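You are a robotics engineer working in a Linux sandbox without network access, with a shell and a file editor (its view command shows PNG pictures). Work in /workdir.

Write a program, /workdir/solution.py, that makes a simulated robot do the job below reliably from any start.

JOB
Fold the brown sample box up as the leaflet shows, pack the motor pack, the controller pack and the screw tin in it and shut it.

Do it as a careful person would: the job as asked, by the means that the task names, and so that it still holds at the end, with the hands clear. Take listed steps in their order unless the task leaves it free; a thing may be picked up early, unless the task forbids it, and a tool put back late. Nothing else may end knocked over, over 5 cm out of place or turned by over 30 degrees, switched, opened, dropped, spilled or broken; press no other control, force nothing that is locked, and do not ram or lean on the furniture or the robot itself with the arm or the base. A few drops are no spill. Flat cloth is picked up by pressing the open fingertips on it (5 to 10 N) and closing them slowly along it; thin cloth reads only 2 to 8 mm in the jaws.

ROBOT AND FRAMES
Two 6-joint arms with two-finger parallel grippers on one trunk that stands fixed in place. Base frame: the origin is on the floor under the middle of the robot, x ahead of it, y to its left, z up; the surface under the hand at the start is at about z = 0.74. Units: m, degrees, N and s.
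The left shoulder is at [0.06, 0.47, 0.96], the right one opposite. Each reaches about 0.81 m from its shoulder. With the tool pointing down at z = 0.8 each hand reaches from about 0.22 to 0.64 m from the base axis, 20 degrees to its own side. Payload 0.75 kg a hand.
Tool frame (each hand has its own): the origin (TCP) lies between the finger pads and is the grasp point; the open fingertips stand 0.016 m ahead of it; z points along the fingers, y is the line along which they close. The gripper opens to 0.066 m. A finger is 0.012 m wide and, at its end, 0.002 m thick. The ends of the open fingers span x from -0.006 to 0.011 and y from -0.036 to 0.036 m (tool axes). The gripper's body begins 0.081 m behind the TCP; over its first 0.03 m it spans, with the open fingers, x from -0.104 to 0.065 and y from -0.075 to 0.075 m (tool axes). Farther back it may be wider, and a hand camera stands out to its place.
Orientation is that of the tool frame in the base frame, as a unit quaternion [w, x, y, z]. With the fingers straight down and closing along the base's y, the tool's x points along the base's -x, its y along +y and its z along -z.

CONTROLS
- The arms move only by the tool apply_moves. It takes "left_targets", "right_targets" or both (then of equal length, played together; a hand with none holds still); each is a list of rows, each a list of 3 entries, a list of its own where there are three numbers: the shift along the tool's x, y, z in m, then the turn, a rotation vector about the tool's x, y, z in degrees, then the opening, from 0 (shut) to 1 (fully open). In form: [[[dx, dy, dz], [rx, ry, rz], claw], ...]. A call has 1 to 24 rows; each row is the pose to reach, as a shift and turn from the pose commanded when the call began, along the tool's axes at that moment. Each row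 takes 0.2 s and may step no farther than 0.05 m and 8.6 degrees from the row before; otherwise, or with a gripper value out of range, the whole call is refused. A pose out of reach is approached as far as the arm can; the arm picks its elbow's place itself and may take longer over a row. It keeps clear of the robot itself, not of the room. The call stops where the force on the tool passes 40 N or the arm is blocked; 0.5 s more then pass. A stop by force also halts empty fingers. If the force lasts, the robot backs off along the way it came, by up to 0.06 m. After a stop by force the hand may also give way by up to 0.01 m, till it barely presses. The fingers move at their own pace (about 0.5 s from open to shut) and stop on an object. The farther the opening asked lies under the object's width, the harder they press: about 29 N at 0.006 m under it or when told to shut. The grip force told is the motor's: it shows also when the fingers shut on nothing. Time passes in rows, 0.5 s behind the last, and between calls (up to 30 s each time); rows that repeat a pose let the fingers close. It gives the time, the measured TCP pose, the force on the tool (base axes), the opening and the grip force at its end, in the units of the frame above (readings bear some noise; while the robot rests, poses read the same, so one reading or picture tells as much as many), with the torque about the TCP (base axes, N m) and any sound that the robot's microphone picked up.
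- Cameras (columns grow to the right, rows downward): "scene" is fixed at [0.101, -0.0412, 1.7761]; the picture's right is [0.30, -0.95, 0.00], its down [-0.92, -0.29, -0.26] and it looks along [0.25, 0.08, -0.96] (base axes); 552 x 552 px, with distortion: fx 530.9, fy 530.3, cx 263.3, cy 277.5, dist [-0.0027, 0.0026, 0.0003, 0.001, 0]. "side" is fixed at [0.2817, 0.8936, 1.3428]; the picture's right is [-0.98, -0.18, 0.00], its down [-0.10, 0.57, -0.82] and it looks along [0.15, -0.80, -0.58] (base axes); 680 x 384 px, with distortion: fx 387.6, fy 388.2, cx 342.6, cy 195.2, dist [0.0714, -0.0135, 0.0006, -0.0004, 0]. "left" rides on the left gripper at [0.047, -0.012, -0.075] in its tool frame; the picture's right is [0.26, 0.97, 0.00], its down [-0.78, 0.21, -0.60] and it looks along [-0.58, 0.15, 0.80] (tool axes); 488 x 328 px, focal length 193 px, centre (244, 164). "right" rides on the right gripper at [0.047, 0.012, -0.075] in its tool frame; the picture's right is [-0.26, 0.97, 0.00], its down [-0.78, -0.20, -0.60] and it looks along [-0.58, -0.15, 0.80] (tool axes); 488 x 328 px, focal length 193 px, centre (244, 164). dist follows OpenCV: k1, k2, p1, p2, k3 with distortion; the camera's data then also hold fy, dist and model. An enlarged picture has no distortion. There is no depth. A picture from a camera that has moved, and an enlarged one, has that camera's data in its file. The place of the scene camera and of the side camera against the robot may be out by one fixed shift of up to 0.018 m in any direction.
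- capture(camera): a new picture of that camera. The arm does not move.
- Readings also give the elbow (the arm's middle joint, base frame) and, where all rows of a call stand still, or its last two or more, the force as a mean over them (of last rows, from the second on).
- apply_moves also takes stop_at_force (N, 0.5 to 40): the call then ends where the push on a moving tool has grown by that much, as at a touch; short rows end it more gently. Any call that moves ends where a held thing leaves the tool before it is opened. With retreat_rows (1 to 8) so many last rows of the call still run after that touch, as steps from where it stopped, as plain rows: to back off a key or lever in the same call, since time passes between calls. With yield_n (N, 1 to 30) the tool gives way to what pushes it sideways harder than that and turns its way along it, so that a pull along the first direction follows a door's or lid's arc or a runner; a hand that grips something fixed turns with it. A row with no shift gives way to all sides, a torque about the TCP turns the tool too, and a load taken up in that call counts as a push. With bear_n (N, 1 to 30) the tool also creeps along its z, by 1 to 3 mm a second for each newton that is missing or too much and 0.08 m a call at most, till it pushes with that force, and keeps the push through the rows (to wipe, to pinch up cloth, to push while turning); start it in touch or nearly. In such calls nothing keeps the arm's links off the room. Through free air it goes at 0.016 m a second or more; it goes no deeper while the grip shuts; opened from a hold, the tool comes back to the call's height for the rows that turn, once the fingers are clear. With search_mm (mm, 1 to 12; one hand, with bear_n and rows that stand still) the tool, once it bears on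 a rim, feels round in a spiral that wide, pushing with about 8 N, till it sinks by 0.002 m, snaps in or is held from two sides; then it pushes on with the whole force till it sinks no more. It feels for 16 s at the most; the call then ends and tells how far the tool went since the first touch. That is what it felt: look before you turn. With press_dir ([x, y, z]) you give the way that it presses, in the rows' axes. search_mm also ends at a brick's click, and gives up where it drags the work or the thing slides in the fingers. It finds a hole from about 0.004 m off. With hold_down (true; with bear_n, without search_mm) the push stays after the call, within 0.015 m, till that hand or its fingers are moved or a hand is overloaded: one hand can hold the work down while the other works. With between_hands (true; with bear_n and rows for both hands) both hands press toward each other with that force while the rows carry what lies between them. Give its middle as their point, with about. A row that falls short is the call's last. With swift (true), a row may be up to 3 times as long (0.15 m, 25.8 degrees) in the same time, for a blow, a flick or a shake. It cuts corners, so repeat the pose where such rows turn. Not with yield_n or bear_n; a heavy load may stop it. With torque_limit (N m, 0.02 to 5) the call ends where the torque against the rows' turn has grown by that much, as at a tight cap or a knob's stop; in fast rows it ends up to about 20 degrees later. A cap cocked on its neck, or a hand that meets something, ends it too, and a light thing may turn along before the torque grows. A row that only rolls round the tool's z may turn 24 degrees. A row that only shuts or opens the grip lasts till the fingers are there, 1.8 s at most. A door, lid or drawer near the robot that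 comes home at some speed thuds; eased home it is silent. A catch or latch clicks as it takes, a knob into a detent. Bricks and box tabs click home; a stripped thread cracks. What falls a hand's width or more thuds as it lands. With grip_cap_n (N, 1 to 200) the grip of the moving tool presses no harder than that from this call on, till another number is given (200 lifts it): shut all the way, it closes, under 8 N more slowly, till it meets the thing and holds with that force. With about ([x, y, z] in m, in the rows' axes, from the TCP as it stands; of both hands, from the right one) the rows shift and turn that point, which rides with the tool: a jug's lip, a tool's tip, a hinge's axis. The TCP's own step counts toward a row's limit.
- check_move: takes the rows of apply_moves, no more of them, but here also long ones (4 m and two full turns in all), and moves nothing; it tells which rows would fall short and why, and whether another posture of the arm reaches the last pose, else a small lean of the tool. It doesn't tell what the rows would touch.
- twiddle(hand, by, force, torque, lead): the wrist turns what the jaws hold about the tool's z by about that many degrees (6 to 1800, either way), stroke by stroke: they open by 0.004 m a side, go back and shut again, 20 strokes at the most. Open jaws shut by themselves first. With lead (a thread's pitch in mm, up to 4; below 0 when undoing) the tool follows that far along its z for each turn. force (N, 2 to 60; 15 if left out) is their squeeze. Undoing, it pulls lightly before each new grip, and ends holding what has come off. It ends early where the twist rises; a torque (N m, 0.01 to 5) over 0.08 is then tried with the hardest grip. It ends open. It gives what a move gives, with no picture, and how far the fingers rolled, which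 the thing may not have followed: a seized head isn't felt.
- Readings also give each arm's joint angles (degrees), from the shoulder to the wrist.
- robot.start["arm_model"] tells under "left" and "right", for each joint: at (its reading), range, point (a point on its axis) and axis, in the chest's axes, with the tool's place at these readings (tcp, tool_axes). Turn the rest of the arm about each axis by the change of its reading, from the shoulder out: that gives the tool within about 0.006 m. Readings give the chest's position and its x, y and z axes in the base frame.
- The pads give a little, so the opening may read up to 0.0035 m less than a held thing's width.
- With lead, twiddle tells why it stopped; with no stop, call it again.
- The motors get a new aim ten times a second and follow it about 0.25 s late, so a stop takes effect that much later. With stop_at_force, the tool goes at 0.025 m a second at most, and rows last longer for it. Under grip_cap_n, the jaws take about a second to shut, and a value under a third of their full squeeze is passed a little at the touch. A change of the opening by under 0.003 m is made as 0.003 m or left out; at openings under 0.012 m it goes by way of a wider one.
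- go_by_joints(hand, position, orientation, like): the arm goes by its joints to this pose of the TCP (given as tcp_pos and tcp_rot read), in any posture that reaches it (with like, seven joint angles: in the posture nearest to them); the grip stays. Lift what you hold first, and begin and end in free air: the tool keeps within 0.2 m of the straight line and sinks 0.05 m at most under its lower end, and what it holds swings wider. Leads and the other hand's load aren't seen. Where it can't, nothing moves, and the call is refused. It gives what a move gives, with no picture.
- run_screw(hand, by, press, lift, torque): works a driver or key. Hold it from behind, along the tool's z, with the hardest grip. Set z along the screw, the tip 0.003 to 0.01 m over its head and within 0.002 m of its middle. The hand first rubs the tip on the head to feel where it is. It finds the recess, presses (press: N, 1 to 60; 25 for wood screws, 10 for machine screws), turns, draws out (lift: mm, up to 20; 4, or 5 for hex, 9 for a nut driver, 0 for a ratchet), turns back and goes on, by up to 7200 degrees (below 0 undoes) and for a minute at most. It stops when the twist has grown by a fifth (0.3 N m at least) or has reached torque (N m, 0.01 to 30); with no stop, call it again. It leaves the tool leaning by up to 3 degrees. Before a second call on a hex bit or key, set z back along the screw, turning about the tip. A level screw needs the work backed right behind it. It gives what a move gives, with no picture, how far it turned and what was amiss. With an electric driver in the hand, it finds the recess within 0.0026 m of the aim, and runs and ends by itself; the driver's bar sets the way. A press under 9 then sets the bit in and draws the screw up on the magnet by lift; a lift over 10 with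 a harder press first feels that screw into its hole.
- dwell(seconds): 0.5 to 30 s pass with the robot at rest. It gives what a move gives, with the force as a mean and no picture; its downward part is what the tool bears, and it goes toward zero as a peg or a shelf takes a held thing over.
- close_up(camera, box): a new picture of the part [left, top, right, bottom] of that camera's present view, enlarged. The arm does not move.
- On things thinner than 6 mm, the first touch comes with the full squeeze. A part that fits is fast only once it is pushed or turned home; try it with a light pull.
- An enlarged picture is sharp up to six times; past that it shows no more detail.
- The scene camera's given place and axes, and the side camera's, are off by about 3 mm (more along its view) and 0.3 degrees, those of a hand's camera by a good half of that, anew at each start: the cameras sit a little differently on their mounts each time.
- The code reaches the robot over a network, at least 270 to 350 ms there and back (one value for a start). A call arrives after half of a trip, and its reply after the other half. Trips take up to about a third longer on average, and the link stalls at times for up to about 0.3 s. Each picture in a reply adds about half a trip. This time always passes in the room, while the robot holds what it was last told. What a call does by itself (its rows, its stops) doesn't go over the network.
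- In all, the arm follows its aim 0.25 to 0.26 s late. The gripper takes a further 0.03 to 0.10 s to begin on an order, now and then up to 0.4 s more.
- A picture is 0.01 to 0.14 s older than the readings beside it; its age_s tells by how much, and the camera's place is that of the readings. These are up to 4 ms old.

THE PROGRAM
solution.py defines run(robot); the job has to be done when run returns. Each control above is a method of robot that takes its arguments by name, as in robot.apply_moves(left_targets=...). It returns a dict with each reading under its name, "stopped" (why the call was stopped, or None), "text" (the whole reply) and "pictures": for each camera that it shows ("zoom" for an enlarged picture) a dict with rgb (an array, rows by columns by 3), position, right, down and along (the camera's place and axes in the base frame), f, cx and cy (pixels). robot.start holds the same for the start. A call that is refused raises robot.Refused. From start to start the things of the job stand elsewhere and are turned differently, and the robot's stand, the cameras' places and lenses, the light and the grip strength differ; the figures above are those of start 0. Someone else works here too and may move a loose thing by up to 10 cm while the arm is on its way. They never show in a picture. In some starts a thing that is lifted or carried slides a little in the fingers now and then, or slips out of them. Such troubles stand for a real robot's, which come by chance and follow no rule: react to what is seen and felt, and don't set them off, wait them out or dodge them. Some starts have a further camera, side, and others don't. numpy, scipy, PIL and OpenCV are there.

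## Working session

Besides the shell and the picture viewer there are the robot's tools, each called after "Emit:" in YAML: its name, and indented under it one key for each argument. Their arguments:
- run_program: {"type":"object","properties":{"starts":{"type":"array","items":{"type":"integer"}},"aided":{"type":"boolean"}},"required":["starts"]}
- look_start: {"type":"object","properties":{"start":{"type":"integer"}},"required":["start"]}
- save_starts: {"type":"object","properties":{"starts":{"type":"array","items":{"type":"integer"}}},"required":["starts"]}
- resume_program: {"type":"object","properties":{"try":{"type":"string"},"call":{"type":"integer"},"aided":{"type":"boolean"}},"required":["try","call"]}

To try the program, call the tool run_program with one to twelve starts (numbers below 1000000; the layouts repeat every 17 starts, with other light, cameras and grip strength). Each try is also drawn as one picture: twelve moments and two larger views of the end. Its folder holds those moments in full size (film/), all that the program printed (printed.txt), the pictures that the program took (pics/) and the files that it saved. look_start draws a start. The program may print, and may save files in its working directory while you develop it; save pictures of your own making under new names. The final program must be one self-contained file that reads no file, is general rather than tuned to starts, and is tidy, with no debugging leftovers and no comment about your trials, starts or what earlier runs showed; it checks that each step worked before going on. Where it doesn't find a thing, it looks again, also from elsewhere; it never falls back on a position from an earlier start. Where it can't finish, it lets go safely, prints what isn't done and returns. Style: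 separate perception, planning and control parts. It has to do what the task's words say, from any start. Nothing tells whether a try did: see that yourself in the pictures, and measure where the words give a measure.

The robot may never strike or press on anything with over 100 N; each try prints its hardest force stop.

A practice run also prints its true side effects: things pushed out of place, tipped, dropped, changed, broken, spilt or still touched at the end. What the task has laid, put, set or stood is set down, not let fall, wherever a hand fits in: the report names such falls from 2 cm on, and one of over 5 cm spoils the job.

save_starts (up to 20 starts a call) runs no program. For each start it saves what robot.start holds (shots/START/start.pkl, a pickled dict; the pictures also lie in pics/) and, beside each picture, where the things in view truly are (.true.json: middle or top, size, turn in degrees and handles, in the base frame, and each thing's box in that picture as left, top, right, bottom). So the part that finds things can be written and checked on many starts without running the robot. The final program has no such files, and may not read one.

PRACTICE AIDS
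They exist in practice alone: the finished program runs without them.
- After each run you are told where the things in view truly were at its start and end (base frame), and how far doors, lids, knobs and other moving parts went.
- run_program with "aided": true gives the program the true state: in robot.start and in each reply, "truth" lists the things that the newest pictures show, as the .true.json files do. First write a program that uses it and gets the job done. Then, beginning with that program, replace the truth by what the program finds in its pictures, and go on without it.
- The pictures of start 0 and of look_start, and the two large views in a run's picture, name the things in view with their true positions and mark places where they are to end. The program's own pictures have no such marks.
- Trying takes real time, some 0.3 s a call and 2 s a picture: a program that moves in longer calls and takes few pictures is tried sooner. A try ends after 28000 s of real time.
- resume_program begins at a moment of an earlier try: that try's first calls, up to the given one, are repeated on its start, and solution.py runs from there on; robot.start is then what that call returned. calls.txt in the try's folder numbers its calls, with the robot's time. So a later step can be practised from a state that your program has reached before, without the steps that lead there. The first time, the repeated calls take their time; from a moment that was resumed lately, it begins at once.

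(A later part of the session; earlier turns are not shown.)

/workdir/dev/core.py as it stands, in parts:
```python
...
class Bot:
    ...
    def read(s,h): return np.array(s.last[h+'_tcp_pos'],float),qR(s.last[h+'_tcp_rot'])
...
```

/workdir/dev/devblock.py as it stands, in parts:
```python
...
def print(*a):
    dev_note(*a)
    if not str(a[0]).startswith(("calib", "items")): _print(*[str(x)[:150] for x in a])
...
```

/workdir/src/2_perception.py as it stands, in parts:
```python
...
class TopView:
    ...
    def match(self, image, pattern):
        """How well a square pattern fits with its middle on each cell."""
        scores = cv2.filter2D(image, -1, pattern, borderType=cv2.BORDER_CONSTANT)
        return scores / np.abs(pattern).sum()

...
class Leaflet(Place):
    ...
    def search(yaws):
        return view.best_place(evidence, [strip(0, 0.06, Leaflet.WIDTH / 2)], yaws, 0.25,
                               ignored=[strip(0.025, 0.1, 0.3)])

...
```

```bash
cd /workdir && cat dev/devblock.py dev/lg.py dev/load.py dev/looks.py dev/t_ang.py dev/mont.py
```

```text
# ---- development block (stripped from the final program)
import pickle as _pk, time as _tm, traceback as _tb, sys as _sys
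DEVCFG = {}
D = dict(n=0, truth={}, pics=0, looks=[], t0=_tm.time(), job=None)
TRUE_NAMES = {n: n.replace("far", "right").replace("near", "left").replace(" wing", " lid wing").replace("flap", "lid flap") for n in PANELS}
_log = open("log.txt", "w")
np.set_printoptions(precision=4, suppress=True, linewidth=220)
_print = print
def print(*a):
    dev_note(*a)
    if not str(a[0]).startswith(("calib", "items")): _print(*[str(x)[:150] for x in a])
def dev_note(*a):
    _print(D["n"], *[round(float(x), 4) if isinstance(x, (float, np.floating)) else x for x in a], file=_log, flush=True)
def dev_take(reply):
    for t in reply.get("truth") or []:
        D["truth"][t["name"].replace("brown sample box", "").strip() or "box"] = dict(t, n=D["n"])
def dev_call(rig, name, reply):
    D["n"] += 1; dev_take(reply)
    if name in ("capture", "close_up"): D["pics"] += 1
def dev_true():
    return {n: D["truth"][t]["now"] for n, t in TRUE_NAMES.items() if t in D["truth"] and "now" in D["truth"][t]}
def dev_short(a, ref=None):
    nm = lambda k: {"lid": "lid", "flap": "flap", "far wing": "fw_", "near wing": "nw_"}.get(k) or "".join(w[0] for w in k.split()).upper()
    return " ".join(f"{nm(k)}={v:.0f}" for k, v in a.items() if (abs(v) > .9 if ref is None else abs(v - ref.get(k, 0)) > 1.5))
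def dev_moved(rig, parts, stopped):
    f = _sys._getframe(2); names = []
    while f and len(names) < 2:
        if f.f_code.co_name not in ("move", "follow", "both"): names.append(f.f_code.co_name)
        elif f.f_code.co_name == "follow": names.append("+".join(f.f_locals["legs"]))
        elif f.f_code.co_name == "both": names.append(str(f.f_locals["left"]))
        f = f.f_back
    a = dev_true(); b = D["truth"].get("box", {})
    s = " | ".join(f"{h[0]} lag {(rig.lag(h) * 1000).round().astype(int)} F {np.round(rig.readings[h + '_wrist_force']).astype(int)} op {rig.opening(h) * 1000:.1f}/{rig.readings[h + '_grasp_force']:.0f}" for h in parts)
    heard = [l for l in rig.readings["text"].splitlines() if "heard" in l]
    dev_note("/".join(names[::-1]), s, dev_short(a, D.get("shown", {})), *heard, *(["STOP " + stopped] if stopped else []))
    D["shown"] = {k: (v if abs(v - D.get("shown", {}).get(k, 0)) > 1.5 else D.get("shown", {}).get(k, 0)) for k, v in a.items()}
def dev_angles(job):
    D["prior"] = (tuple(job.box), dict(job.angles))
    if DEVCFG.get("true_angles"): job.angles.update(dev_true())
def dev_looked(job, views, fit, creases):
    b = D["truth"].get("box"); e = ""
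    if b: e = f"vs true {((np.array(fit.place[:2]) - b['centre'][:2]) * 1000).round(1)} {fit.place.yaw - b['yaw']:.1f} tilt {b.get('tilt')}"
    dev_note("LOOK", np.round(fit.place, 3), e, f"{fit.matched}/{fit.expected}", "hand", (fit.errors[1:] * 1000).round(1).ravel(), [(c, round(job.angles[c]), dev_true().get(c)) for c in creases])
    D["looks"].append(dict(n=D["n"], pics=D["pics"], stage=job.done, cams=[(v[0].position, v[0].axes, v[0].white, v[0].focal, v[0].centre) for v in views], prior=D["prior"], creases=list(creases), true=dev_true(), box=b, place=tuple(fit.place),
                           hands={h: tuple(job.rig.arms[h].aim()[:3]) for h in HANDS}, joints={h: job.rig.read_joints(h) for h in HANDS}, items={k: tuple(v) for k, v in job.items.items()}))
    _pk.dump(D["looks"], open("looks.pkl", "wb"))
def dev_items(job):
    dev_note("ITEMS", [(n[:3], np.round(p, 3), ((np.array(p[:2]) - D["truth"][n]["centre"][:2]) * 1000).round() if n in D["truth"] else None) for n, p in job.items.items()])
class _P(_pk.Pickler):
    def reducer_override(self, o):
        if isinstance(o, type) and globals().get(o.__name__) is o and o.__name__ not in ("cKDTree", "Rotation"): return eval, (f"__import__('builtins')._DEVG['{o.__name__}']",)
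        return NotImplemented
def dev_checkpoint(job):
    dev_note("STAGE", job.stages[job.done].name, "clock", job.rig.readings["clock"], "real", round(_tm.time() - D["t0"]), "cpu", round(_tm.process_time()))
    keep = dict(arms=job.rig.arms, err=job.eyes.scene_error, whites=job.eyes.whites, scene=job.eyes.scene_data, readings={k: v for k, v in job.rig.readings.items() if k != "pictures"}, table=job.room.table, leaflet=job.room.leaflet,
                own={k: v for k, v in vars(job).items() if k not in ("rig", "eyes", "stages", "room", "box_planner", "item_planner")}, truth=D["truth"], n=D["n"])
    _P(open(f"check{job.done}.pkl", "wb")).dump(keep)
    if job.done >= DEVCFG.get("until", 99): raise Trouble("dev stop")
def dev_start(job, robot):
    import builtins; builtins._DEVG = globals()
    dev_take(robot.start)
    if "resume" in DEVCFG:
        k = _pk.load(open("/workdir/runs/%s/check%d.pkl" % tuple(DEVCFG["resume"]), "rb"))
        job.rig.arms, job.eyes.scene_error, job.eyes.whites, job.eyes.scene_data = k["arms"], k["err"], k["whites"], k["scene"]
        job.rig.readings = k["readings"]; vars(job).update(k["own"]); D["truth"] = k["truth"]; D["n"] = k["n"]
        for a in job.rig.arms.values(): a.in_doubt = True
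        job.room = Room({h: a.linkage for h, a in job.rig.arms.items()}, k["table"], k["leaflet"])
        job.box_planner, job.item_planner = BoxPlanner(job.room, job.stages), ItemPlanner(job.room)
    return job
def dev_end(job):
    print("END", job.done, dev_short(dev_true()), f"clock {job.rig.readings['clock']:.0f} real {_tm.time() - D['t0']:.0f} cpu {_tm.process_time():.0f}")
_run = run
def run(robot):
    if "resume" in DEVCFG:
        robot.start = dict(_pk.load(open("/workdir/shots/0/start.pkl", "rb")), **{k: v for k, v in robot.start.items() if k != "pictures"})
    try: _run(robot)
    except Exception:
        dev_note(_tb.format_exc()); _print(_tb.format_exc()[-400:])
import sys,glob,re
# usage: lg.py run start stage [maxlines] [regex-exclude]
run,st,stage=sys.argv[1:4]; mx=int(sys.argv[4]) if len(sys.argv)>4 else 60
ex=sys.argv[5] if len(sys.argv)>5 else 'travel|park'
for s in st.split(','):
    f=glob.glob(f'/workdir/runs/{run}*_start{s}/log.txt')[0]; print('==',s)
    on=stage=='-'; n=0
    for l in open(f):
        if ' STAGE ' in l and stage!='-': on=stage in l
        if on and (not re.search(ex,l) or 'STOP' in l or re.search(r'[A-Z]=',l)):
            l=re.sub(r'hand \[[^\]]*\]','',l.rstrip()); l=re.sub(r'\s+',' ',l).replace('[ ','[').replace('roll_front_wall/','').replace('work_on_ears/','')
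            print(l[:170]); n+=1
            if n>=mx: break
import glob,json,pickle,numpy as np,sys,types
from PIL import Image
np.set_printoptions(precision=4,suppress=True,linewidth=200)
def src(upto=9,dev=False):
    m=types.ModuleType('S'); sys.modules['S']=m
    for f in sorted(glob.glob('/workdir/src/[0-9]*.py')):
        if int(f.split('/')[-1][0])<=upto: exec(compile(open(f).read(),f,'exec'),m.__dict__)
    return m
def pic(f):
    c=json.load(open(f[:-4]+'.json')); c={k:(np.array(v) if isinstance(v,list) else v) for k,v in c.items()}
    c['rgb']=np.array(Image.open(f).convert('RGB')); return c
def truth(i):
    T={}
    for f in glob.glob(f'/workdir/shots/{i}/pics/*.true.json'):
        for t in json.load(open(f))['things']: T[t['name']]=t
    return T
def sheet(ims,cols,out='/workdir/v/m.png',w=None):
    import cv2
    ims=[np.dstack([i]*3) if i.ndim==2 else i for i in ims]
    if w: ims=[cv2.resize(i,(w,int(i.shape[0]*w/i.shape[1])),interpolation=cv2.INTER_AREA if w<i.shape[1] else cv2.INTER_CUBIC) for i in ims]
    h=max(i.shape[0] for i in ims); W=max(i.shape[1] for i in ims); o=np.zeros((h*-(-len(ims)//cols),W*cols,3),np.uint8)
    for k,i in enumerate(ims): o[k//cols*h:k//cols*h+i.shape[0],k%cols*W:k%cols*W+i.shape[1]]=np.clip(i,0,255)
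    Image.fromarray(o).save(out)
import sys,glob,pickle,re; sys.path.insert(0,'/workdir/dev')
from load import *
def looks(S,run,s):
    d=glob.glob(f'/workdir/runs/{run}*_start{s}')[0]
    fs=[f for f in sorted(glob.glob(d+'/pics/*.png')) if '/000_' not in f]
    js=None
    for L in pickle.load(open(d+'/looks.pkl','rb')):
        L['run'],L['s']=run,s
        def views(L=L):
            out=[]; cand=fs[max(0,L['pics']-4):L['pics']][::-1]
            for k,(pos,axes,white,focal,centre) in enumerate(L['cams']):
                f=[f for f in cand if ('zoom' in f)==(k==0) and 'scene' not in f][0]
                p=S.Picture(pic(f),white); p.position,p.axes=pos,axes; p.file=f
                out.append((p,0.0002,0.0002) if k==0 else (p,0.003,0.012))
            return out
        L['views']=views
        yield L
def draw(S,p,model,col=(255,0,0),base=None):
    import cv2
    im=np.clip(p.colour*170,0,255).astype(np.uint8).copy() if base is None else base
    pts=model.from_flat(S.RIMS.panel,S.RIMS.point); hit,far=model.first_hit(p.position,pts)
    vis=far>np.linalg.norm(pts-p.position,axis=1)-0.004
    for q in p.project(pts[vis]): cv2.circle(im,(int(q[0]),int(q[1])),1,col,-1)
    return im
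import sys,time; sys.path.insert(0,'/workdir/dev')
from looks import *
S=src(2); run=sys.argv[1]
R={'side':(0,100),'ear':(0,110),'inner wall':(0,50),'wing':(0,110),'flap':(0,80)}
out={}
for s in map(int,sys.argv[2].split(',')):
    for L in looks(S,run,s):
        c=L['creases']
        if len(c)!=1 or c[0] in('front wall','lid') or len(L['cams'])<2: continue
        c=c[0]; key=[k for k in R if c.endswith(k)][0]
        if L['stage']==4 and L['true'].get('front wall',0)>5: continue
        V=L['views'](); t=time.time()
        ang={k:(0. if abs(v)<4 else v) for k,v in L['prior'][1].items()}
        fit=S.fit_box(V,S.Place(*L['prior'][0]),ang,[c],reaches=(0.02,0.012,0.006,0.003,0.002))
        P=[v[0].moved(e) for v,e in zip(V,fit.errors)]
        a=S.measure_creases(P,fit.place,fit.angles,{c:R[key]})[c]
        a1=S.measure_creases(P[:1],fit.place,fit.angles,{c:R[key]})[c]
        a2=S.measure_creases(P[1:],fit.place,fit.angles,{c:R[key]})[c]
        tr=L['true'].get(c,-99); out.setdefault((L['stage'],c),[]).append((s,L['n'],tr,a-tr,a1-tr,a2-tr,ang[c]-tr))
print(time.time()-t)
for k,v in out.items():
    v=np.array(v); print(k,len(v),'median abs',np.median(np.abs(v[:,3:]),0).round(1),'mean',np.median(v[:,3]).round(1),'bad',[tuple(int(round(x)) for x in r[:6]) for r in v if abs(r[3])>5])
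import sys,glob
from PIL import Image, ImageDraw
def mont(fs,out,cols=4,w=480):
    ims=[Image.open(f).convert('RGB') for f in fs]
    ims=[im.resize((w,int(im.height*w/im.width)),Image.LANCZOS) for im in ims]
    rows=[ims[i:i+cols] for i in range(0,len(ims),cols)]
    H=sum(max(i.height for i in r) for r in rows)
    W=Image.new('RGB',(w*min(cols,len(ims)),H)); y=0;k=0
    for r in rows:
        for j,im in enumerate(r):
            W.paste(im,(j*w,y)); ImageDraw.Draw(W).text((j*w+3,y+3),fs[k].split('/')[-1][:-4],fill=(255,0,0)); k+=1
        y+=max(i.height for i in r)
    W.save(out)
if __name__=='__main__':
    run=sys.argv[1]
    d=sorted(glob.glob('/workdir/runs/*'))[-1] if run=='-' else glob.glob(f'/workdir/runs/{run}*')[0]
    sel=sys.argv[2] if len(sys.argv)>2 else ':'
    fs=[f for f in sorted(glob.glob(d+'/pics/*.png')) if not f.split('/')[-1].startswith('000')]
    if ':' in sel: fs=eval('fs[%s]'%sel)
    else: fs=[fs[int(i)] for i in sel.split(',')]
    print(d,len(fs))
    mont(fs,'/workdir/v/m.png',int(sys.argv[3]) if len(sys.argv)>3 else 4,int(sys.argv[4]) if len(sys.argv)>4 else 400)
```

```bash
cd /workdir && grep -h STOP runs/057_*/log.txt | sed 's/  */ /g' | cut -c1-330 | head -30; head -5 runs/057_start0/calls.txt | cut -c1-200
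```

```text
126 travel/travel r lag [0 1 0] F [ 0 0 -2] op 0.0/23 STOP stopped in row 4 (left hand): the force on the tool passed its limit at 40 N (the readings are from after the stop) (hand on the other arm); the commanded pose is now the measured one
144 work_on_ears/turn l lag [0 1 0] F [ 0 -1 0] op 9.2/2 FS=85 FBE=112 STOP stopped in row 24 (left hand): the held thing left the tool; the commanded pose is now the measured one
145 work_on_ears/leave l lag [0 0 0] F [-3 4 0] op 8.9/1 FS=89 FBE=125 STOP stopped in row 10 (left hand): the held thing left the tool; the commanded pose is now the measured one
213 work_on_ears/leave l lag [0 0 0] F [-2 2 0] op 8.9/0 NBE=124 STOP stopped in row 5 (left hand): the held thing left the tool; the commanded pose is now the measured one
121 fold_up/turn l lag [1 0 0] F [-1 1 2] op 14.5/1 NS=134 NFE=-2 NBE=-2 STOP stopped in row 17 (left hand): the held thing left the tool; the commanded pose is now the measured one
202 fold_up/lift r lag [0 0 0] F [1 3 6] op 49.0/0 WT=0 IW=1 NS=78 NFE=104 STOP stopped in row 5 (right hand): the held thing left the tool; the commanded pose is now the measured one
253 roll_front_wall/press r lag [0 0 0] F [0 0 1] op 2.0/16 FW=1 WT=19 FS=71 FFE=49 STOP stopped in row 1 (right hand): the held thing left the tool; the commanded pose is now the measured one
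138 travel/travel r lag [0 0 0] F [ 0 1 -3] op 0.0/21 STOP stopped in row 4 (left hand): the force on the tool passed its limit at 40 N (the readings are from after the stop) (hand on the other arm); the commanded pose is now the measured one
142 travel/travel l lag [0 0 0] F [ 5 -8 0] op 46.2/0 STOP stopped in row 5 (left hand): the force on the tool passed its limit at 40 N (the readings are from after the stop) (hand on the other arm); the commanded pose is now the measured one
160 work_on_ears/turn l lag [0 0 0] F [ 2 -2 4] op 7.5/11 FS=89 FBE=148 STOP stopped in row 6 (left hand): the held thing left the tool; the commanded pose is now the measured one
272 roll_front_wall/press r lag [ 0 0 -1] F [0 0 1] op 0.0/0 NS=89 NFE=105 STOP stopped in row 6 (right hand): the force on the tool passed its limit at 40 N (the readings are from after the stop); the commanded pose is now the measured one
183 turn/release l lag [0 0 0] F [1 0 5] op 40.0/0 NS=94 STOP stopped in row 1 (left hand): the held thing left the tool; the commanded pose is now the measured one
196 fold_up/turn l lag [0 0 0] F [-1 0 2] op 15.1/2 NS=134 STOP stopped in row 17 (left hand): the held thing left the tool; the commanded pose is now the measured one
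275 fold_up/lift r lag [0 0 0] F [0 1 1] op 46.1/0 WT=1 IW=6 NFE=115 STOP stopped in row 7 (right hand): the held thing left the tool; the commanded pose is now the measured one
322 roll_front_wall/grip r lag [0 0 0] F [ 0 0 -1] op 31.1/0 FW=26 FFE=63 NS=73 NFE=73 STOP stopped in row 7 (right hand): the force on the tool passed its limit at 59 N (the readings are from after the stop); the commanded pose is now the measured one
102 fold_up/lift l lag [0 0 0] F [ 0 -1 0] op 64.4/1 STOP stopped in row 2 (left hand): the force on the tool passed its limit at 43 N (the readings are from after the stop); the commanded pose is now the measured one
131 fold_up/turn l lag [0 0 0] F [0 0 3] op 13.3/1 NS=134 STOP stopped in row 14 (left hand): the held thing left the tool; the commanded pose is now the measured one
113 turn/release l lag [0 0 0] F [ 0 -1 2] op 40.3/0 NS=92 STOP stopped in row 1 (left hand): the held thing left the tool; the commanded pose is now the measured one
145 travel/travel r lag [0 0 0] F [-1 -1 -2] op 0.0/17 STOP stopped in row 4 (left hand): the force on the tool passed its limit at 40 N (the readings are from after the stop) (hand on the other arm); the commanded pose is now the measured one
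163 work_on_ears/turn l lag [0 0 0] F [-1 0 0] op 8.0/0 FS=86 FBE=5 STOP stopped in row 7 (left hand): the held thing left the tool; the commanded pose is now the measured one
251 lift/stand r lag [0 1 0] F [-1 0 5] op 65.8/0 STOP stopped in row 8 (right hand): the force on the tool passed its limit at 42 N (the readings are from after the stop); the commanded pose is now the measured one
319 roll_front_wall/grip r lag [0 0 1] F [1 1 1] op 30.1/0 FW=50 IW=90 STOP stopped in row 6 (right hand): the force on the tool passed its limit at 58 N (the readings are from after the stop); the commanded pose is now the measured one
98 turn/release l lag [0 0 0] F [1 0 4] op 13.7/2 FS=135 FFE=-3 FBE=-3 STOP stopped in row 1 (left hand): the held thing left the tool; the commanded pose is now the measured one
220 fold_up/turn l lag [0 0 0] F [0 0 3] op 12.0/0 NS=127 STOP stopped in row 14 (left hand): the held thing left the tool; the commanded pose is now the measured one
241 travel/travel r lag [0 0 0] F [ 1 3 -2] op 0.0/22 STOP stopped in row 4 (left hand): the force on the tool passed its limit at 40 N (the readings are from after the stop) (hand on the other arm); the commanded pose is now the measured one
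260 work_on_ears/turn l lag [0 0 0] F [ 2 -3 2] op 6.7/10 FS=91 FBE=148 STOP stopped in row 6 (left hand): the held thing left the tool; the commanded pose is now the measured one
346 lift/stand r lag [0 0 0] F [1 2 1] op 65.4/0 STOP stopped in row 8 (right hand): the force on the tool passed its limit at 41 N (the readings are from after the stop); the commanded pose is now the measured one
442 roll_front_wall/round r lag [0 0 0] F [-1 0 2] op 26.2/3 WT=97 IW=51 STOP stopped in row 22 (right hand): the held thing left the tool; the commanded pose is now the measured one
455 roll_front_wall/grip r lag [-1 0 0] F [3 2 4] op 29.6/0 FW=61 WT=75 IW=41 FS=90 FFE=97 NS=89 NFE=109 STOP stopped in row 7 (right hand): the force on the tool passed its limit at 44 N (the readings are from after the stop); the commanded pose is now the measured one
232 roll_front_wall/grip r lag [0 1 0] F [-2 -1 -1] op 31.7/0 FW=37 WT=17 IW=91 FFE=71 NFE=75 STOP stopped in row 7 (right hand): the force on the tool passed its limit at 44 N (the readings are from after the stop); the commanded pose is now the measured one
1 2.8 s go_by_joints
2 4.8 s go_by_joints
3 5.1 s capture
4 6.2 s close_up
5 10.5 s apply_moves
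```

```bash
cd /workdir && python3 dev/lg.py 057 0,3,5 "front wall" 26 'travel|park|LOOK|withdraw'
```

```text
== 0
247 STAGE front wall clock 506.1 real 838 cpu 15
254 lift/stand r lag [-2 1 -1] F [1 0 1] op 64.8/0
255 lift/stand r lag [-2 0 -1] F [3 3 31] op 65.1/0
256 fold_up/lift r lag [-2 -2 -1] F [0 -3 27] op 63.6/6
257 fold_up/lift r lag [-2 -5 -2] F [-6 -14 31] op 54.4/6 WT=14 IW=15 NFE=90
258 fold_up/lift r lag [-2 -4 -2] F [-7 -14 31] op 53.3/7 WT=12 IW=35 NFE=120
259 lift/release r lag [-6 2 -1] F [1 4 6] op 64.0/1 WT=0 IW=13 NS=74 NFE=74
260 lift/release r lag [-4 2 -2] F [0 0 -3] op 64.0/0
268 pinch/grip l lag [3 0 0] F [-3 3 2] op 11.8/1
269 pinch/shut l lag [4 0 0] F [-2 4 2] op 1.9/26 NS=90
270 hold l lag [5 0 0] F [-1 2 16] op 1.9/26
276 approach/hover r lag [-1 2 -1] F [-4 0 1] op 0.0/23
277 lift r lag [3 -4 0] F [0 -3 -3] op 0.0/23 FW=42 WT=11 IW=29 NFE=85
278 lift r lag [1 -3 1] F [-4 -3 2] op 59.9/0 FW=85 WT=7 IW=24 FS=71 FFE=88 NFE=89
279 over r lag [6 -3 4] F [6 0 0] op 46.2/4 FW=90 WT=21 IW=36 FS=88 FFE=90
280 down r lag [6 2 9] F [3 2 4] op 34.0/1 FW=88 WT=93 IW=41 FS=89
281 round r lag [1 -3 1] F [-4 -5 6] op 27.4/4 WT=98 IW=48
282 pinch r lag [3 0 4] F [6 4 -1] op 10.4/23 FW=90 WT=70 IW=106
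283 leave r lag [1 -1 2] F [0 2 -3] op 25.5/0 IW=108
284 leave l lag [5 -1 -1] F [0 0 -3] op 30.0/0
292 grip r lag [-4 -1 -3] F [2 2 0] op 19.6/0
293 shut r lag [-5 -2 -3] F [-4 -2 2] op 8.1/29 NBE=73
294 press r lag [-4 -2 -4] F [-1 0 9] op 8.5/16
295 press r lag [-4 -2 -4] F [-1 -1 8] op 8.9/9
296 press r lag [-4 -2 -4] F [-2 0 9] op 8.9/9
297 press r lag [-4 -2 -4] F [-1 0 9] op 8.9/6
== 3
243 STAGE front wall clock 505.7 real 803 cpu 15
250 lift/stand r lag [-1 1 -2] F [3 2 0] op 63.7/0
251 lift/stand r lag [0 1 0] F [-1 0 5] op 65.8/0 STOP stopped in row 8 (right hand): the force on the tool passed its limit at 42 N (the readings are from after the stop
251 front wall, attempt 1: a move was stopped: stopped in row 8 (right hand): the force on the tool passed its limit at 42 N (the readings are from after the stop); the c
263 lift/stand r lag [1 -1 -1] F [1 4 -2] op 66.0/0
264 lift/stand r lag [1 0 1] F [3 3 31] op 66.0/0
265 fold_up/lift r lag [1 -3 1] F [-2 -4 30] op 64.4/8
266 fold_up/lift r lag [2 -3 0] F [-4 -10 28] op 58.2/7 WT=15 IW=16 NFE=97
267 fold_up/lift r lag [7 1 -3] F [0 -6 26] op 46.0/0 WT=0 IW=1 NS=81 NFE=114
268 lift/release r lag [4 -2 2] F [5 3 6] op 66.0/0 NS=74 NFE=76
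269 lift/release r lag [3 -2 0] F [2 2 -2] op 66.0/0
272 lift/stand r lag [4 -1 1] F [3 2 -2] op 66.0/0
273 lift/stand r lag [3 -2 1] F [2 2 32] op 66.0/0
274 fold_up/lift r lag [3 -3 1] F [-1 -4 30] op 63.0/7
275 fold_up/lift r lag [3 -4 1] F [-4 -9 28] op 58.2/7 WT=14 IW=17 NS=77 NFE=98
276 fold_up/lift r lag [9 2 0] F [-2 -10 26] op 41.6/0 WT=0 IW=3 NS=92 NFE=106
277 lift/release r lag [2 0 2] F [3 4 7] op 66.0/0 NS=77 NFE=76
278 lift/release r lag [0 -3 -2] F [0 1 -2] op 66.0/0
281 lift/stand r lag [2 0 1] F [3 4 -2] op 66.0/0
282 lift/stand r lag [1 1 1] F [4 3 32] op 66.0/0
283 fold_up/lift r lag [1 -2 1] F [0 -3 30] op 65.3/8
284 fold_up/lift r lag [1 -2 0] F [-5 -11 30] op 58.7/6 WT=13 IW=20 NFE=97
285 fold_up/lift r lag [1 -3 0] F [-5 -13 31] op 55.9/7 WT=9 IW=45 NFE=126
286 lift/release r lag [1 -1 1] F [2 2 9] op 64.4/0 WT=0 IW=20 NS=72 NFE=76
287 lift/release r lag [1 0 1] F [2 3 -3] op 64.6/0
295 pinch/grip l lag [-1 1 -2] F [-2 3 2] op 11.5/0
== 5
187 STAGE front wall clock 394.9 real 629 cpu 13
194 lift/stand r lag [1 1 -1] F [1 0 2] op 65.9/0
195 lift/stand r lag [-1 -1 -2] F [3 2 27] op 66.1/0
196 fold_up/lift r lag [0 -3 -2] F [-1 -2 27] op 63.9/7
197 fold_up/lift r lag [-2 -4 -3] F [-7 -13 31] op 58.0/6 WT=15 IW=16 NFE=97
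198 fold_up/lift r lag [-1 -4 -2] F [-5 -10 32] op 56.0/7 WT=10 IW=38 NFE=123
199 lift/release r lag [0 -1 -2] F [1 3 7] op 66.1/0 WT=0 IW=16 NS=72 NFE=75
200 lift/release r lag [0 -1 -2] F [3 2 -2] op 66.1/0
208 pinch/grip l lag [-4 0 -2] F [-3 3 2] op 12.1/1
209 pinch/shut l lag [-2 -1 -2] F [-2 2 1] op 3.2/3 NS=87
210 hold l lag [-2 1 -6] F [1 -3 10] op 2.0/27 NS=90
216 approach/hover r lag [2 -1 0] F [-2 -1 2] op 0.0/20
217 lift r lag [2 -4 -2] F [0 -2 -3] op 0.0/19 FW=42 WT=10 IW=31 NFE=85
218 lift r lag [0 -1 1] F [-5 -4 3] op 60.7/0 FW=85 WT=7 IW=27 FS=72 FFE=88 NFE=89
219 over r lag [5 -1 4] F [7 1 0] op 46.6/1 FW=90 WT=17 IW=42 FS=91 FFE=90
220 down r lag [6 2 9] F [3 1 4] op 34.9/0 FW=86 WT=22 IW=116 FS=89
221 round r lag [0 -4 -2] F [-4 -5 3] op 25.4/2 FW=90 WT=17 IW=133
222 pinch r lag [1 2 2] F [5 6 -2] op 14.8/17 WT=36 IW=130
223 leave r lag [0 0 2] F [0 0 -2] op 26.3/0 FW=51 WT=15 IW=77 FS=75 FFE=76 NFE=86
224 leave l lag [-3 1 -3] F [0 0 -3] op 29.9/0 NS=77 NFE=77
229 travel/travel r lag [-3 3 0] F [-1 -1 3] op 30.2/0 IW=80
232 grip r lag [0 1 0] F [-2 -1 -1] op 31.7/0 FW=37 WT=17 IW=91 FFE=71 NFE=75 STOP stopped in row 7 (right hand): the force on the tool passed its limit at 44 N (the read
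232 front wall, attempt 1: a move was stopped: stopped in row 7 (right hand): the force on the tool passed its limit at 44 N (the readings are from after the stop); the c
233 clear_hands/withdraw r lag [2 4 12] F [0 1 -3] op 47.7/0 FW=40 WT=15 IW=77
243 pinch/grip l lag [0 3 -2] F [-3 7 2] op 12.1/0
244 pinch/shut l lag [1 3 -2] F [-2 2 2] op 2.2/14 NS=89 NFE=85
```

```bash
cd /workdir && python3 - <<'E'
import glob,re,collections,numpy as np
d=collections.defaultdict(list)
for f in sorted(glob.glob('runs/057_*/log.txt')):
    st=None; L=open(f).read().splitlines()
    for i,l in enumerate(L):
        m=re.search(r'STAGE (.*) clock',l)
        if m: st=m.group(1)
        m=re.match(r'\d+ (\w+)/stand (\w) lag \[(.*?)\] F \[(.*?)\]',l)
        if m and '/stand' in L[i-1]:
            mx=max([float(re.search(r'F \[(.*?)\]',x).group(1).split()[2]) for x in L[i:i+4] if ' F [' in x])
            d[st,m.group(1)].append((float(m.group(4).split()[2]),mx))
for k,v in d.items(): v=np.array(v); print(k,len(v),np.percentile(v[:,0],[0,25,50,75,100]),np.percentile(v[:,1],[50,100]))
E
python3 dev/lg.py 057 0,9 "lid" 30 'travel|park|withdraw'
```

```text
('far side', 'lift') 11 [30. 30. 30. 32. 33.] [32. 34.]
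('far side', 'turn') 22 [26.  28.  28.5 30.  32. ] [28.5 32. ]
('near side', 'lift') 19 [ 1.   3.5 30.  32.  40. ] [31. 40.]
('near side', 'turn') 22 [22.   25.   26.   27.75 33.  ] [26. 33.]
('front wall', 'lift') 23 [ 1.   2.  30.  32.5 39. ] [31. 39.]
('near wing', 'lift') 2 [26.  27.5 29.  30.5 32. ] [32. 32.]
('near wing', 'turn') 2 [22. 23. 24. 25. 26.] [27. 27.]
('near wing', 'flatten') 1 [24. 24. 24. 24. 24.] [24. 24.]
('far wing', 'lift') 2 [27.   27.75 28.5  29.25 30.  ] [30.5 33. ]
('far wing', 'turn') 2 [28. 28. 28. 28. 28.] [28. 28.]
('far wing', 'flatten') 2 [24.   25.75 27.5  29.25 31.  ] [29. 31.]
('flap', 'lift') 2 [28.   28.25 28.5  28.75 29.  ] [30.5 31. ]
('flap', 'turn') 2 [24.   24.25 24.5  24.75 25.  ] [24.5 25. ]
('front wall', 'turn') 1 [24. 24. 24. 24. 24.] [26. 26.]
== 0
475 STAGE lid clock 1017.5 real 1751 cpu 21
479 LOOK [0.391 -0.02 2.651] vs true [2.5 1.6] -0.3 tilt 0 211/237 []
480 pinch/grip r lag [0 -3 -1] F [-1 -2 1] op 17.8/0
481 pinch/shut r lag [0 -3 -1] F [-2 -2 3] op 8.5/19
482 raise_lid/hold r lag [0 -3 -1] F [0 -2 12] op 8.5/18
486 LOOK [0.39 -0.022 2.458] vs true [3.1 1.7] -0.5 tilt 0 296/344 []
487 approach/hover l lag [1 1 -1] F [-3 1 1] op 23.7/0
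488 pinch/grip l lag [0 3 0] F [-2 0 3] op 11.5/0
489 pinch/shut l lag [0 2 1] F [-3 1 5] op 2.2/16 flap=46
490 raise_lid/swing+leave l lag [1 4 -1] F [-4 4 -2] op 2.2/15 lid=58 flap=30
491 raise_lid/swing+leave l lag [1 2 1] F [-4 5 -2] op 20.4/0 BW=8 flap=43
492 raise_lid/leave r lag [0 -1 0] F [0 0 -2] op 29.6/0
497 LOOK [0.389 0.05 2.069] vs true [0.8 72.9] 0.1 tilt 0 119/278 [('back wall', 8, 8.1), ('lid', 58, 57.8), ('flap', 43, 42.6)]
497 lid, attempt 1: the box is not to be seen as it should be
502 LOOK [0.391 -0.022 2.062] vs true [2.8 1. ] 0.1 tilt 0 153/273 []
506 LOOK [0.391 -0.022 2.258] vs true [2.8 1.2] 0.3 tilt 0 289/319 []
507 shut/stop r lag [2 0 1] F [-2 -1 2] op 0.0/22
510 approach/hover l lag [-2 0 -1] F [-2 -1 3] op 39.2/0
511 shut/up l lag [2 2 1] F [-2 2 0] op 39.2/0 lid=51
512 shut/up l lag [2 3 0] F [-1 2 1] op 39.2/0 BW=34 lid=55
513 shut/wall l lag [21 7 32] F [-11 23 27] op 36.3/0 | r lag [18 -12 -1] F [0 -12 3] op 0.0/23 BW=39 lid=77 FBE=102 NBE=104
514 shut/wings l lag [8 4 4] F [-2 7 5] op 59.6/1 | r lag [9 -3 0] F [-1 -6 1] op 0.0/22 BW=28 lid=125 FBE=171 fw_=110 nw_=109
515 shut/slack l lag [7 4 3] F [0 4 5] op 59.2/0 | r lag [9 -3 0] F [-1 -4 1] op 0.0/22 fw_=108 nw_=106
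516 shut/None r lag [1 1 0] F [-3 -2 2] op 0.0/22 BW=26 NBE=171
518 LOOK [0.396 -0.027 2.472] vs true [2.2 2.3] 0.5 tilt 0 270/288 [('lid', 127, 126.7)]
519 shut/meet l lag [2 2 1] F [-3 5 5] op 59.2/0 | r lag [0 1 0] F [-3 -2 2] op 0.0/22 BW=22
520 shut/bend l lag [-2 -4 2] F [-2 3 2] op 59.2/0 | r lag [-3 8 4] F [-2 -2 1] op 0.0/23 fw_=106
521 shut/enter l lag [-2 -5 5] F [-3 3 3] op 59.6/0 | r lag [-2 9 4] F [1 0 1] op 0.0/22 BW=24 flap=45
522 shut/lower l lag [-2 -6 6] F [-2 1 8] op 57.3/3 | r lag [3 2 1] F [3 2 -2] op 0.0/22 BW=27 lid=127
523 shut/None r lag [1 1 2] F [-3 -4 0] op 0.0/22
== 9
530 STAGE lid clock 1179.7 real 1868 cpu 31
534 LOOK [0.376 -0.017 -4.374] vs true [1. 1.5] 0.6 tilt 0 203/223 []
535 approach/hover r lag [0 1 0] F [5 3 -2] op 29.8/0
536 pinch/grip r lag [-1 1 0] F [0 1 1] op 17.7/0
537 pinch/shut r lag [-1 0 -1] F [-1 -1 3] op 8.7/17
538 raise_lid/hold r lag [-1 0 -1] F [0 -1 11] op 8.7/17
542 LOOK [0.376 -0.018 -4.492] vs true [0.9 1.4] 0.5 tilt 0 244/276 []
543 pinch/grip l lag [3 0 1] F [-1 0 2] op 11.8/0
544 pinch/shut l lag [3 1 1] F [-1 1 1] op 2.2/14
544 lid, attempt 1: a pose is out of the arm's reach
549 LOOK [0.376 -0.019 -4.476] vs true [1.5 1.4] 0.5 tilt 0 252/272 []
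553 LOOK [0.375 -0.019 -4.501] vs true [1.5 1.2] 0.5 tilt 0 214/233 []
554 pinch/grip r lag [-1 1 0] F [1 2 1] op 17.7/0
555 pinch/shut r lag [-1 1 -1] F [0 1 5] op 8.4/21
556 raise_lid/hold r lag [-1 1 -1] F [1 3 13] op 8.4/22
560 LOOK [0.375 -0.018 -4.486] vs true [1.4 1.7] 0.5 tilt 0 244/274 []
561 pinch/grip l lag [1 0 0] F [-1 -1 2] op 12.1/0
562 pinch/shut l lag [2 1 0] F [-2 1 2] op 2.2/14
563 raise_lid/swing+leave l lag [0 2 -1] F [-2 6 -1] op 2.2/14 lid=56 flap=29
564 raise_lid/swing+leave l lag [-2 0 1] F [-3 5 -1] op 20.1/0 WT=81 BW=15 flap=42
565 raise_lid/leave r lag [-1 -1 0] F [-1 -1 -2] op 30.4/0
570 LOOK [0.382 0.058 -5.075] vs true [8. 77.6] -0.1 tilt 0 109/286 [('back wall', 15, 14.9), ('lid', 56, 56.1), ('flap', 42, 42.3)]
570 lid, attempt 2: the box is not to be seen as it should be
575 LOOK [0.376 -0.019 -4.888] vs true [1.7 1.2] 0.1 tilt 0 155/303 []
579 LOOK [0.375 -0.018 -4.299] vs true [1.5 1.6] 0.7 tilt 0 237/268 []
580 shut/stop r lag [2 -1 0] F [-3 -2 1] op 0.0/25
583 approach/hover l lag [-2 0 -1] F [2 0 -4] op 39.1/0
584 shut/up l lag [2 2 1] F [0 2 -2] op 39.1/0 BW=43 lid=43
585 shut/wall l lag [2 -9 19] F [-2 3 13] op 37.2/0 | r lag [4 1 0] F [-1 -4 0] op 0.0/24 BW=84 lid=66 NBE=89
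586 shut/wings l lag [2 -12 19] F [-2 1 12] op 58.0/0 | r lag [4 1 0] F [-2 -5 0] op 0.0/25 lid=73 FBE=90
```

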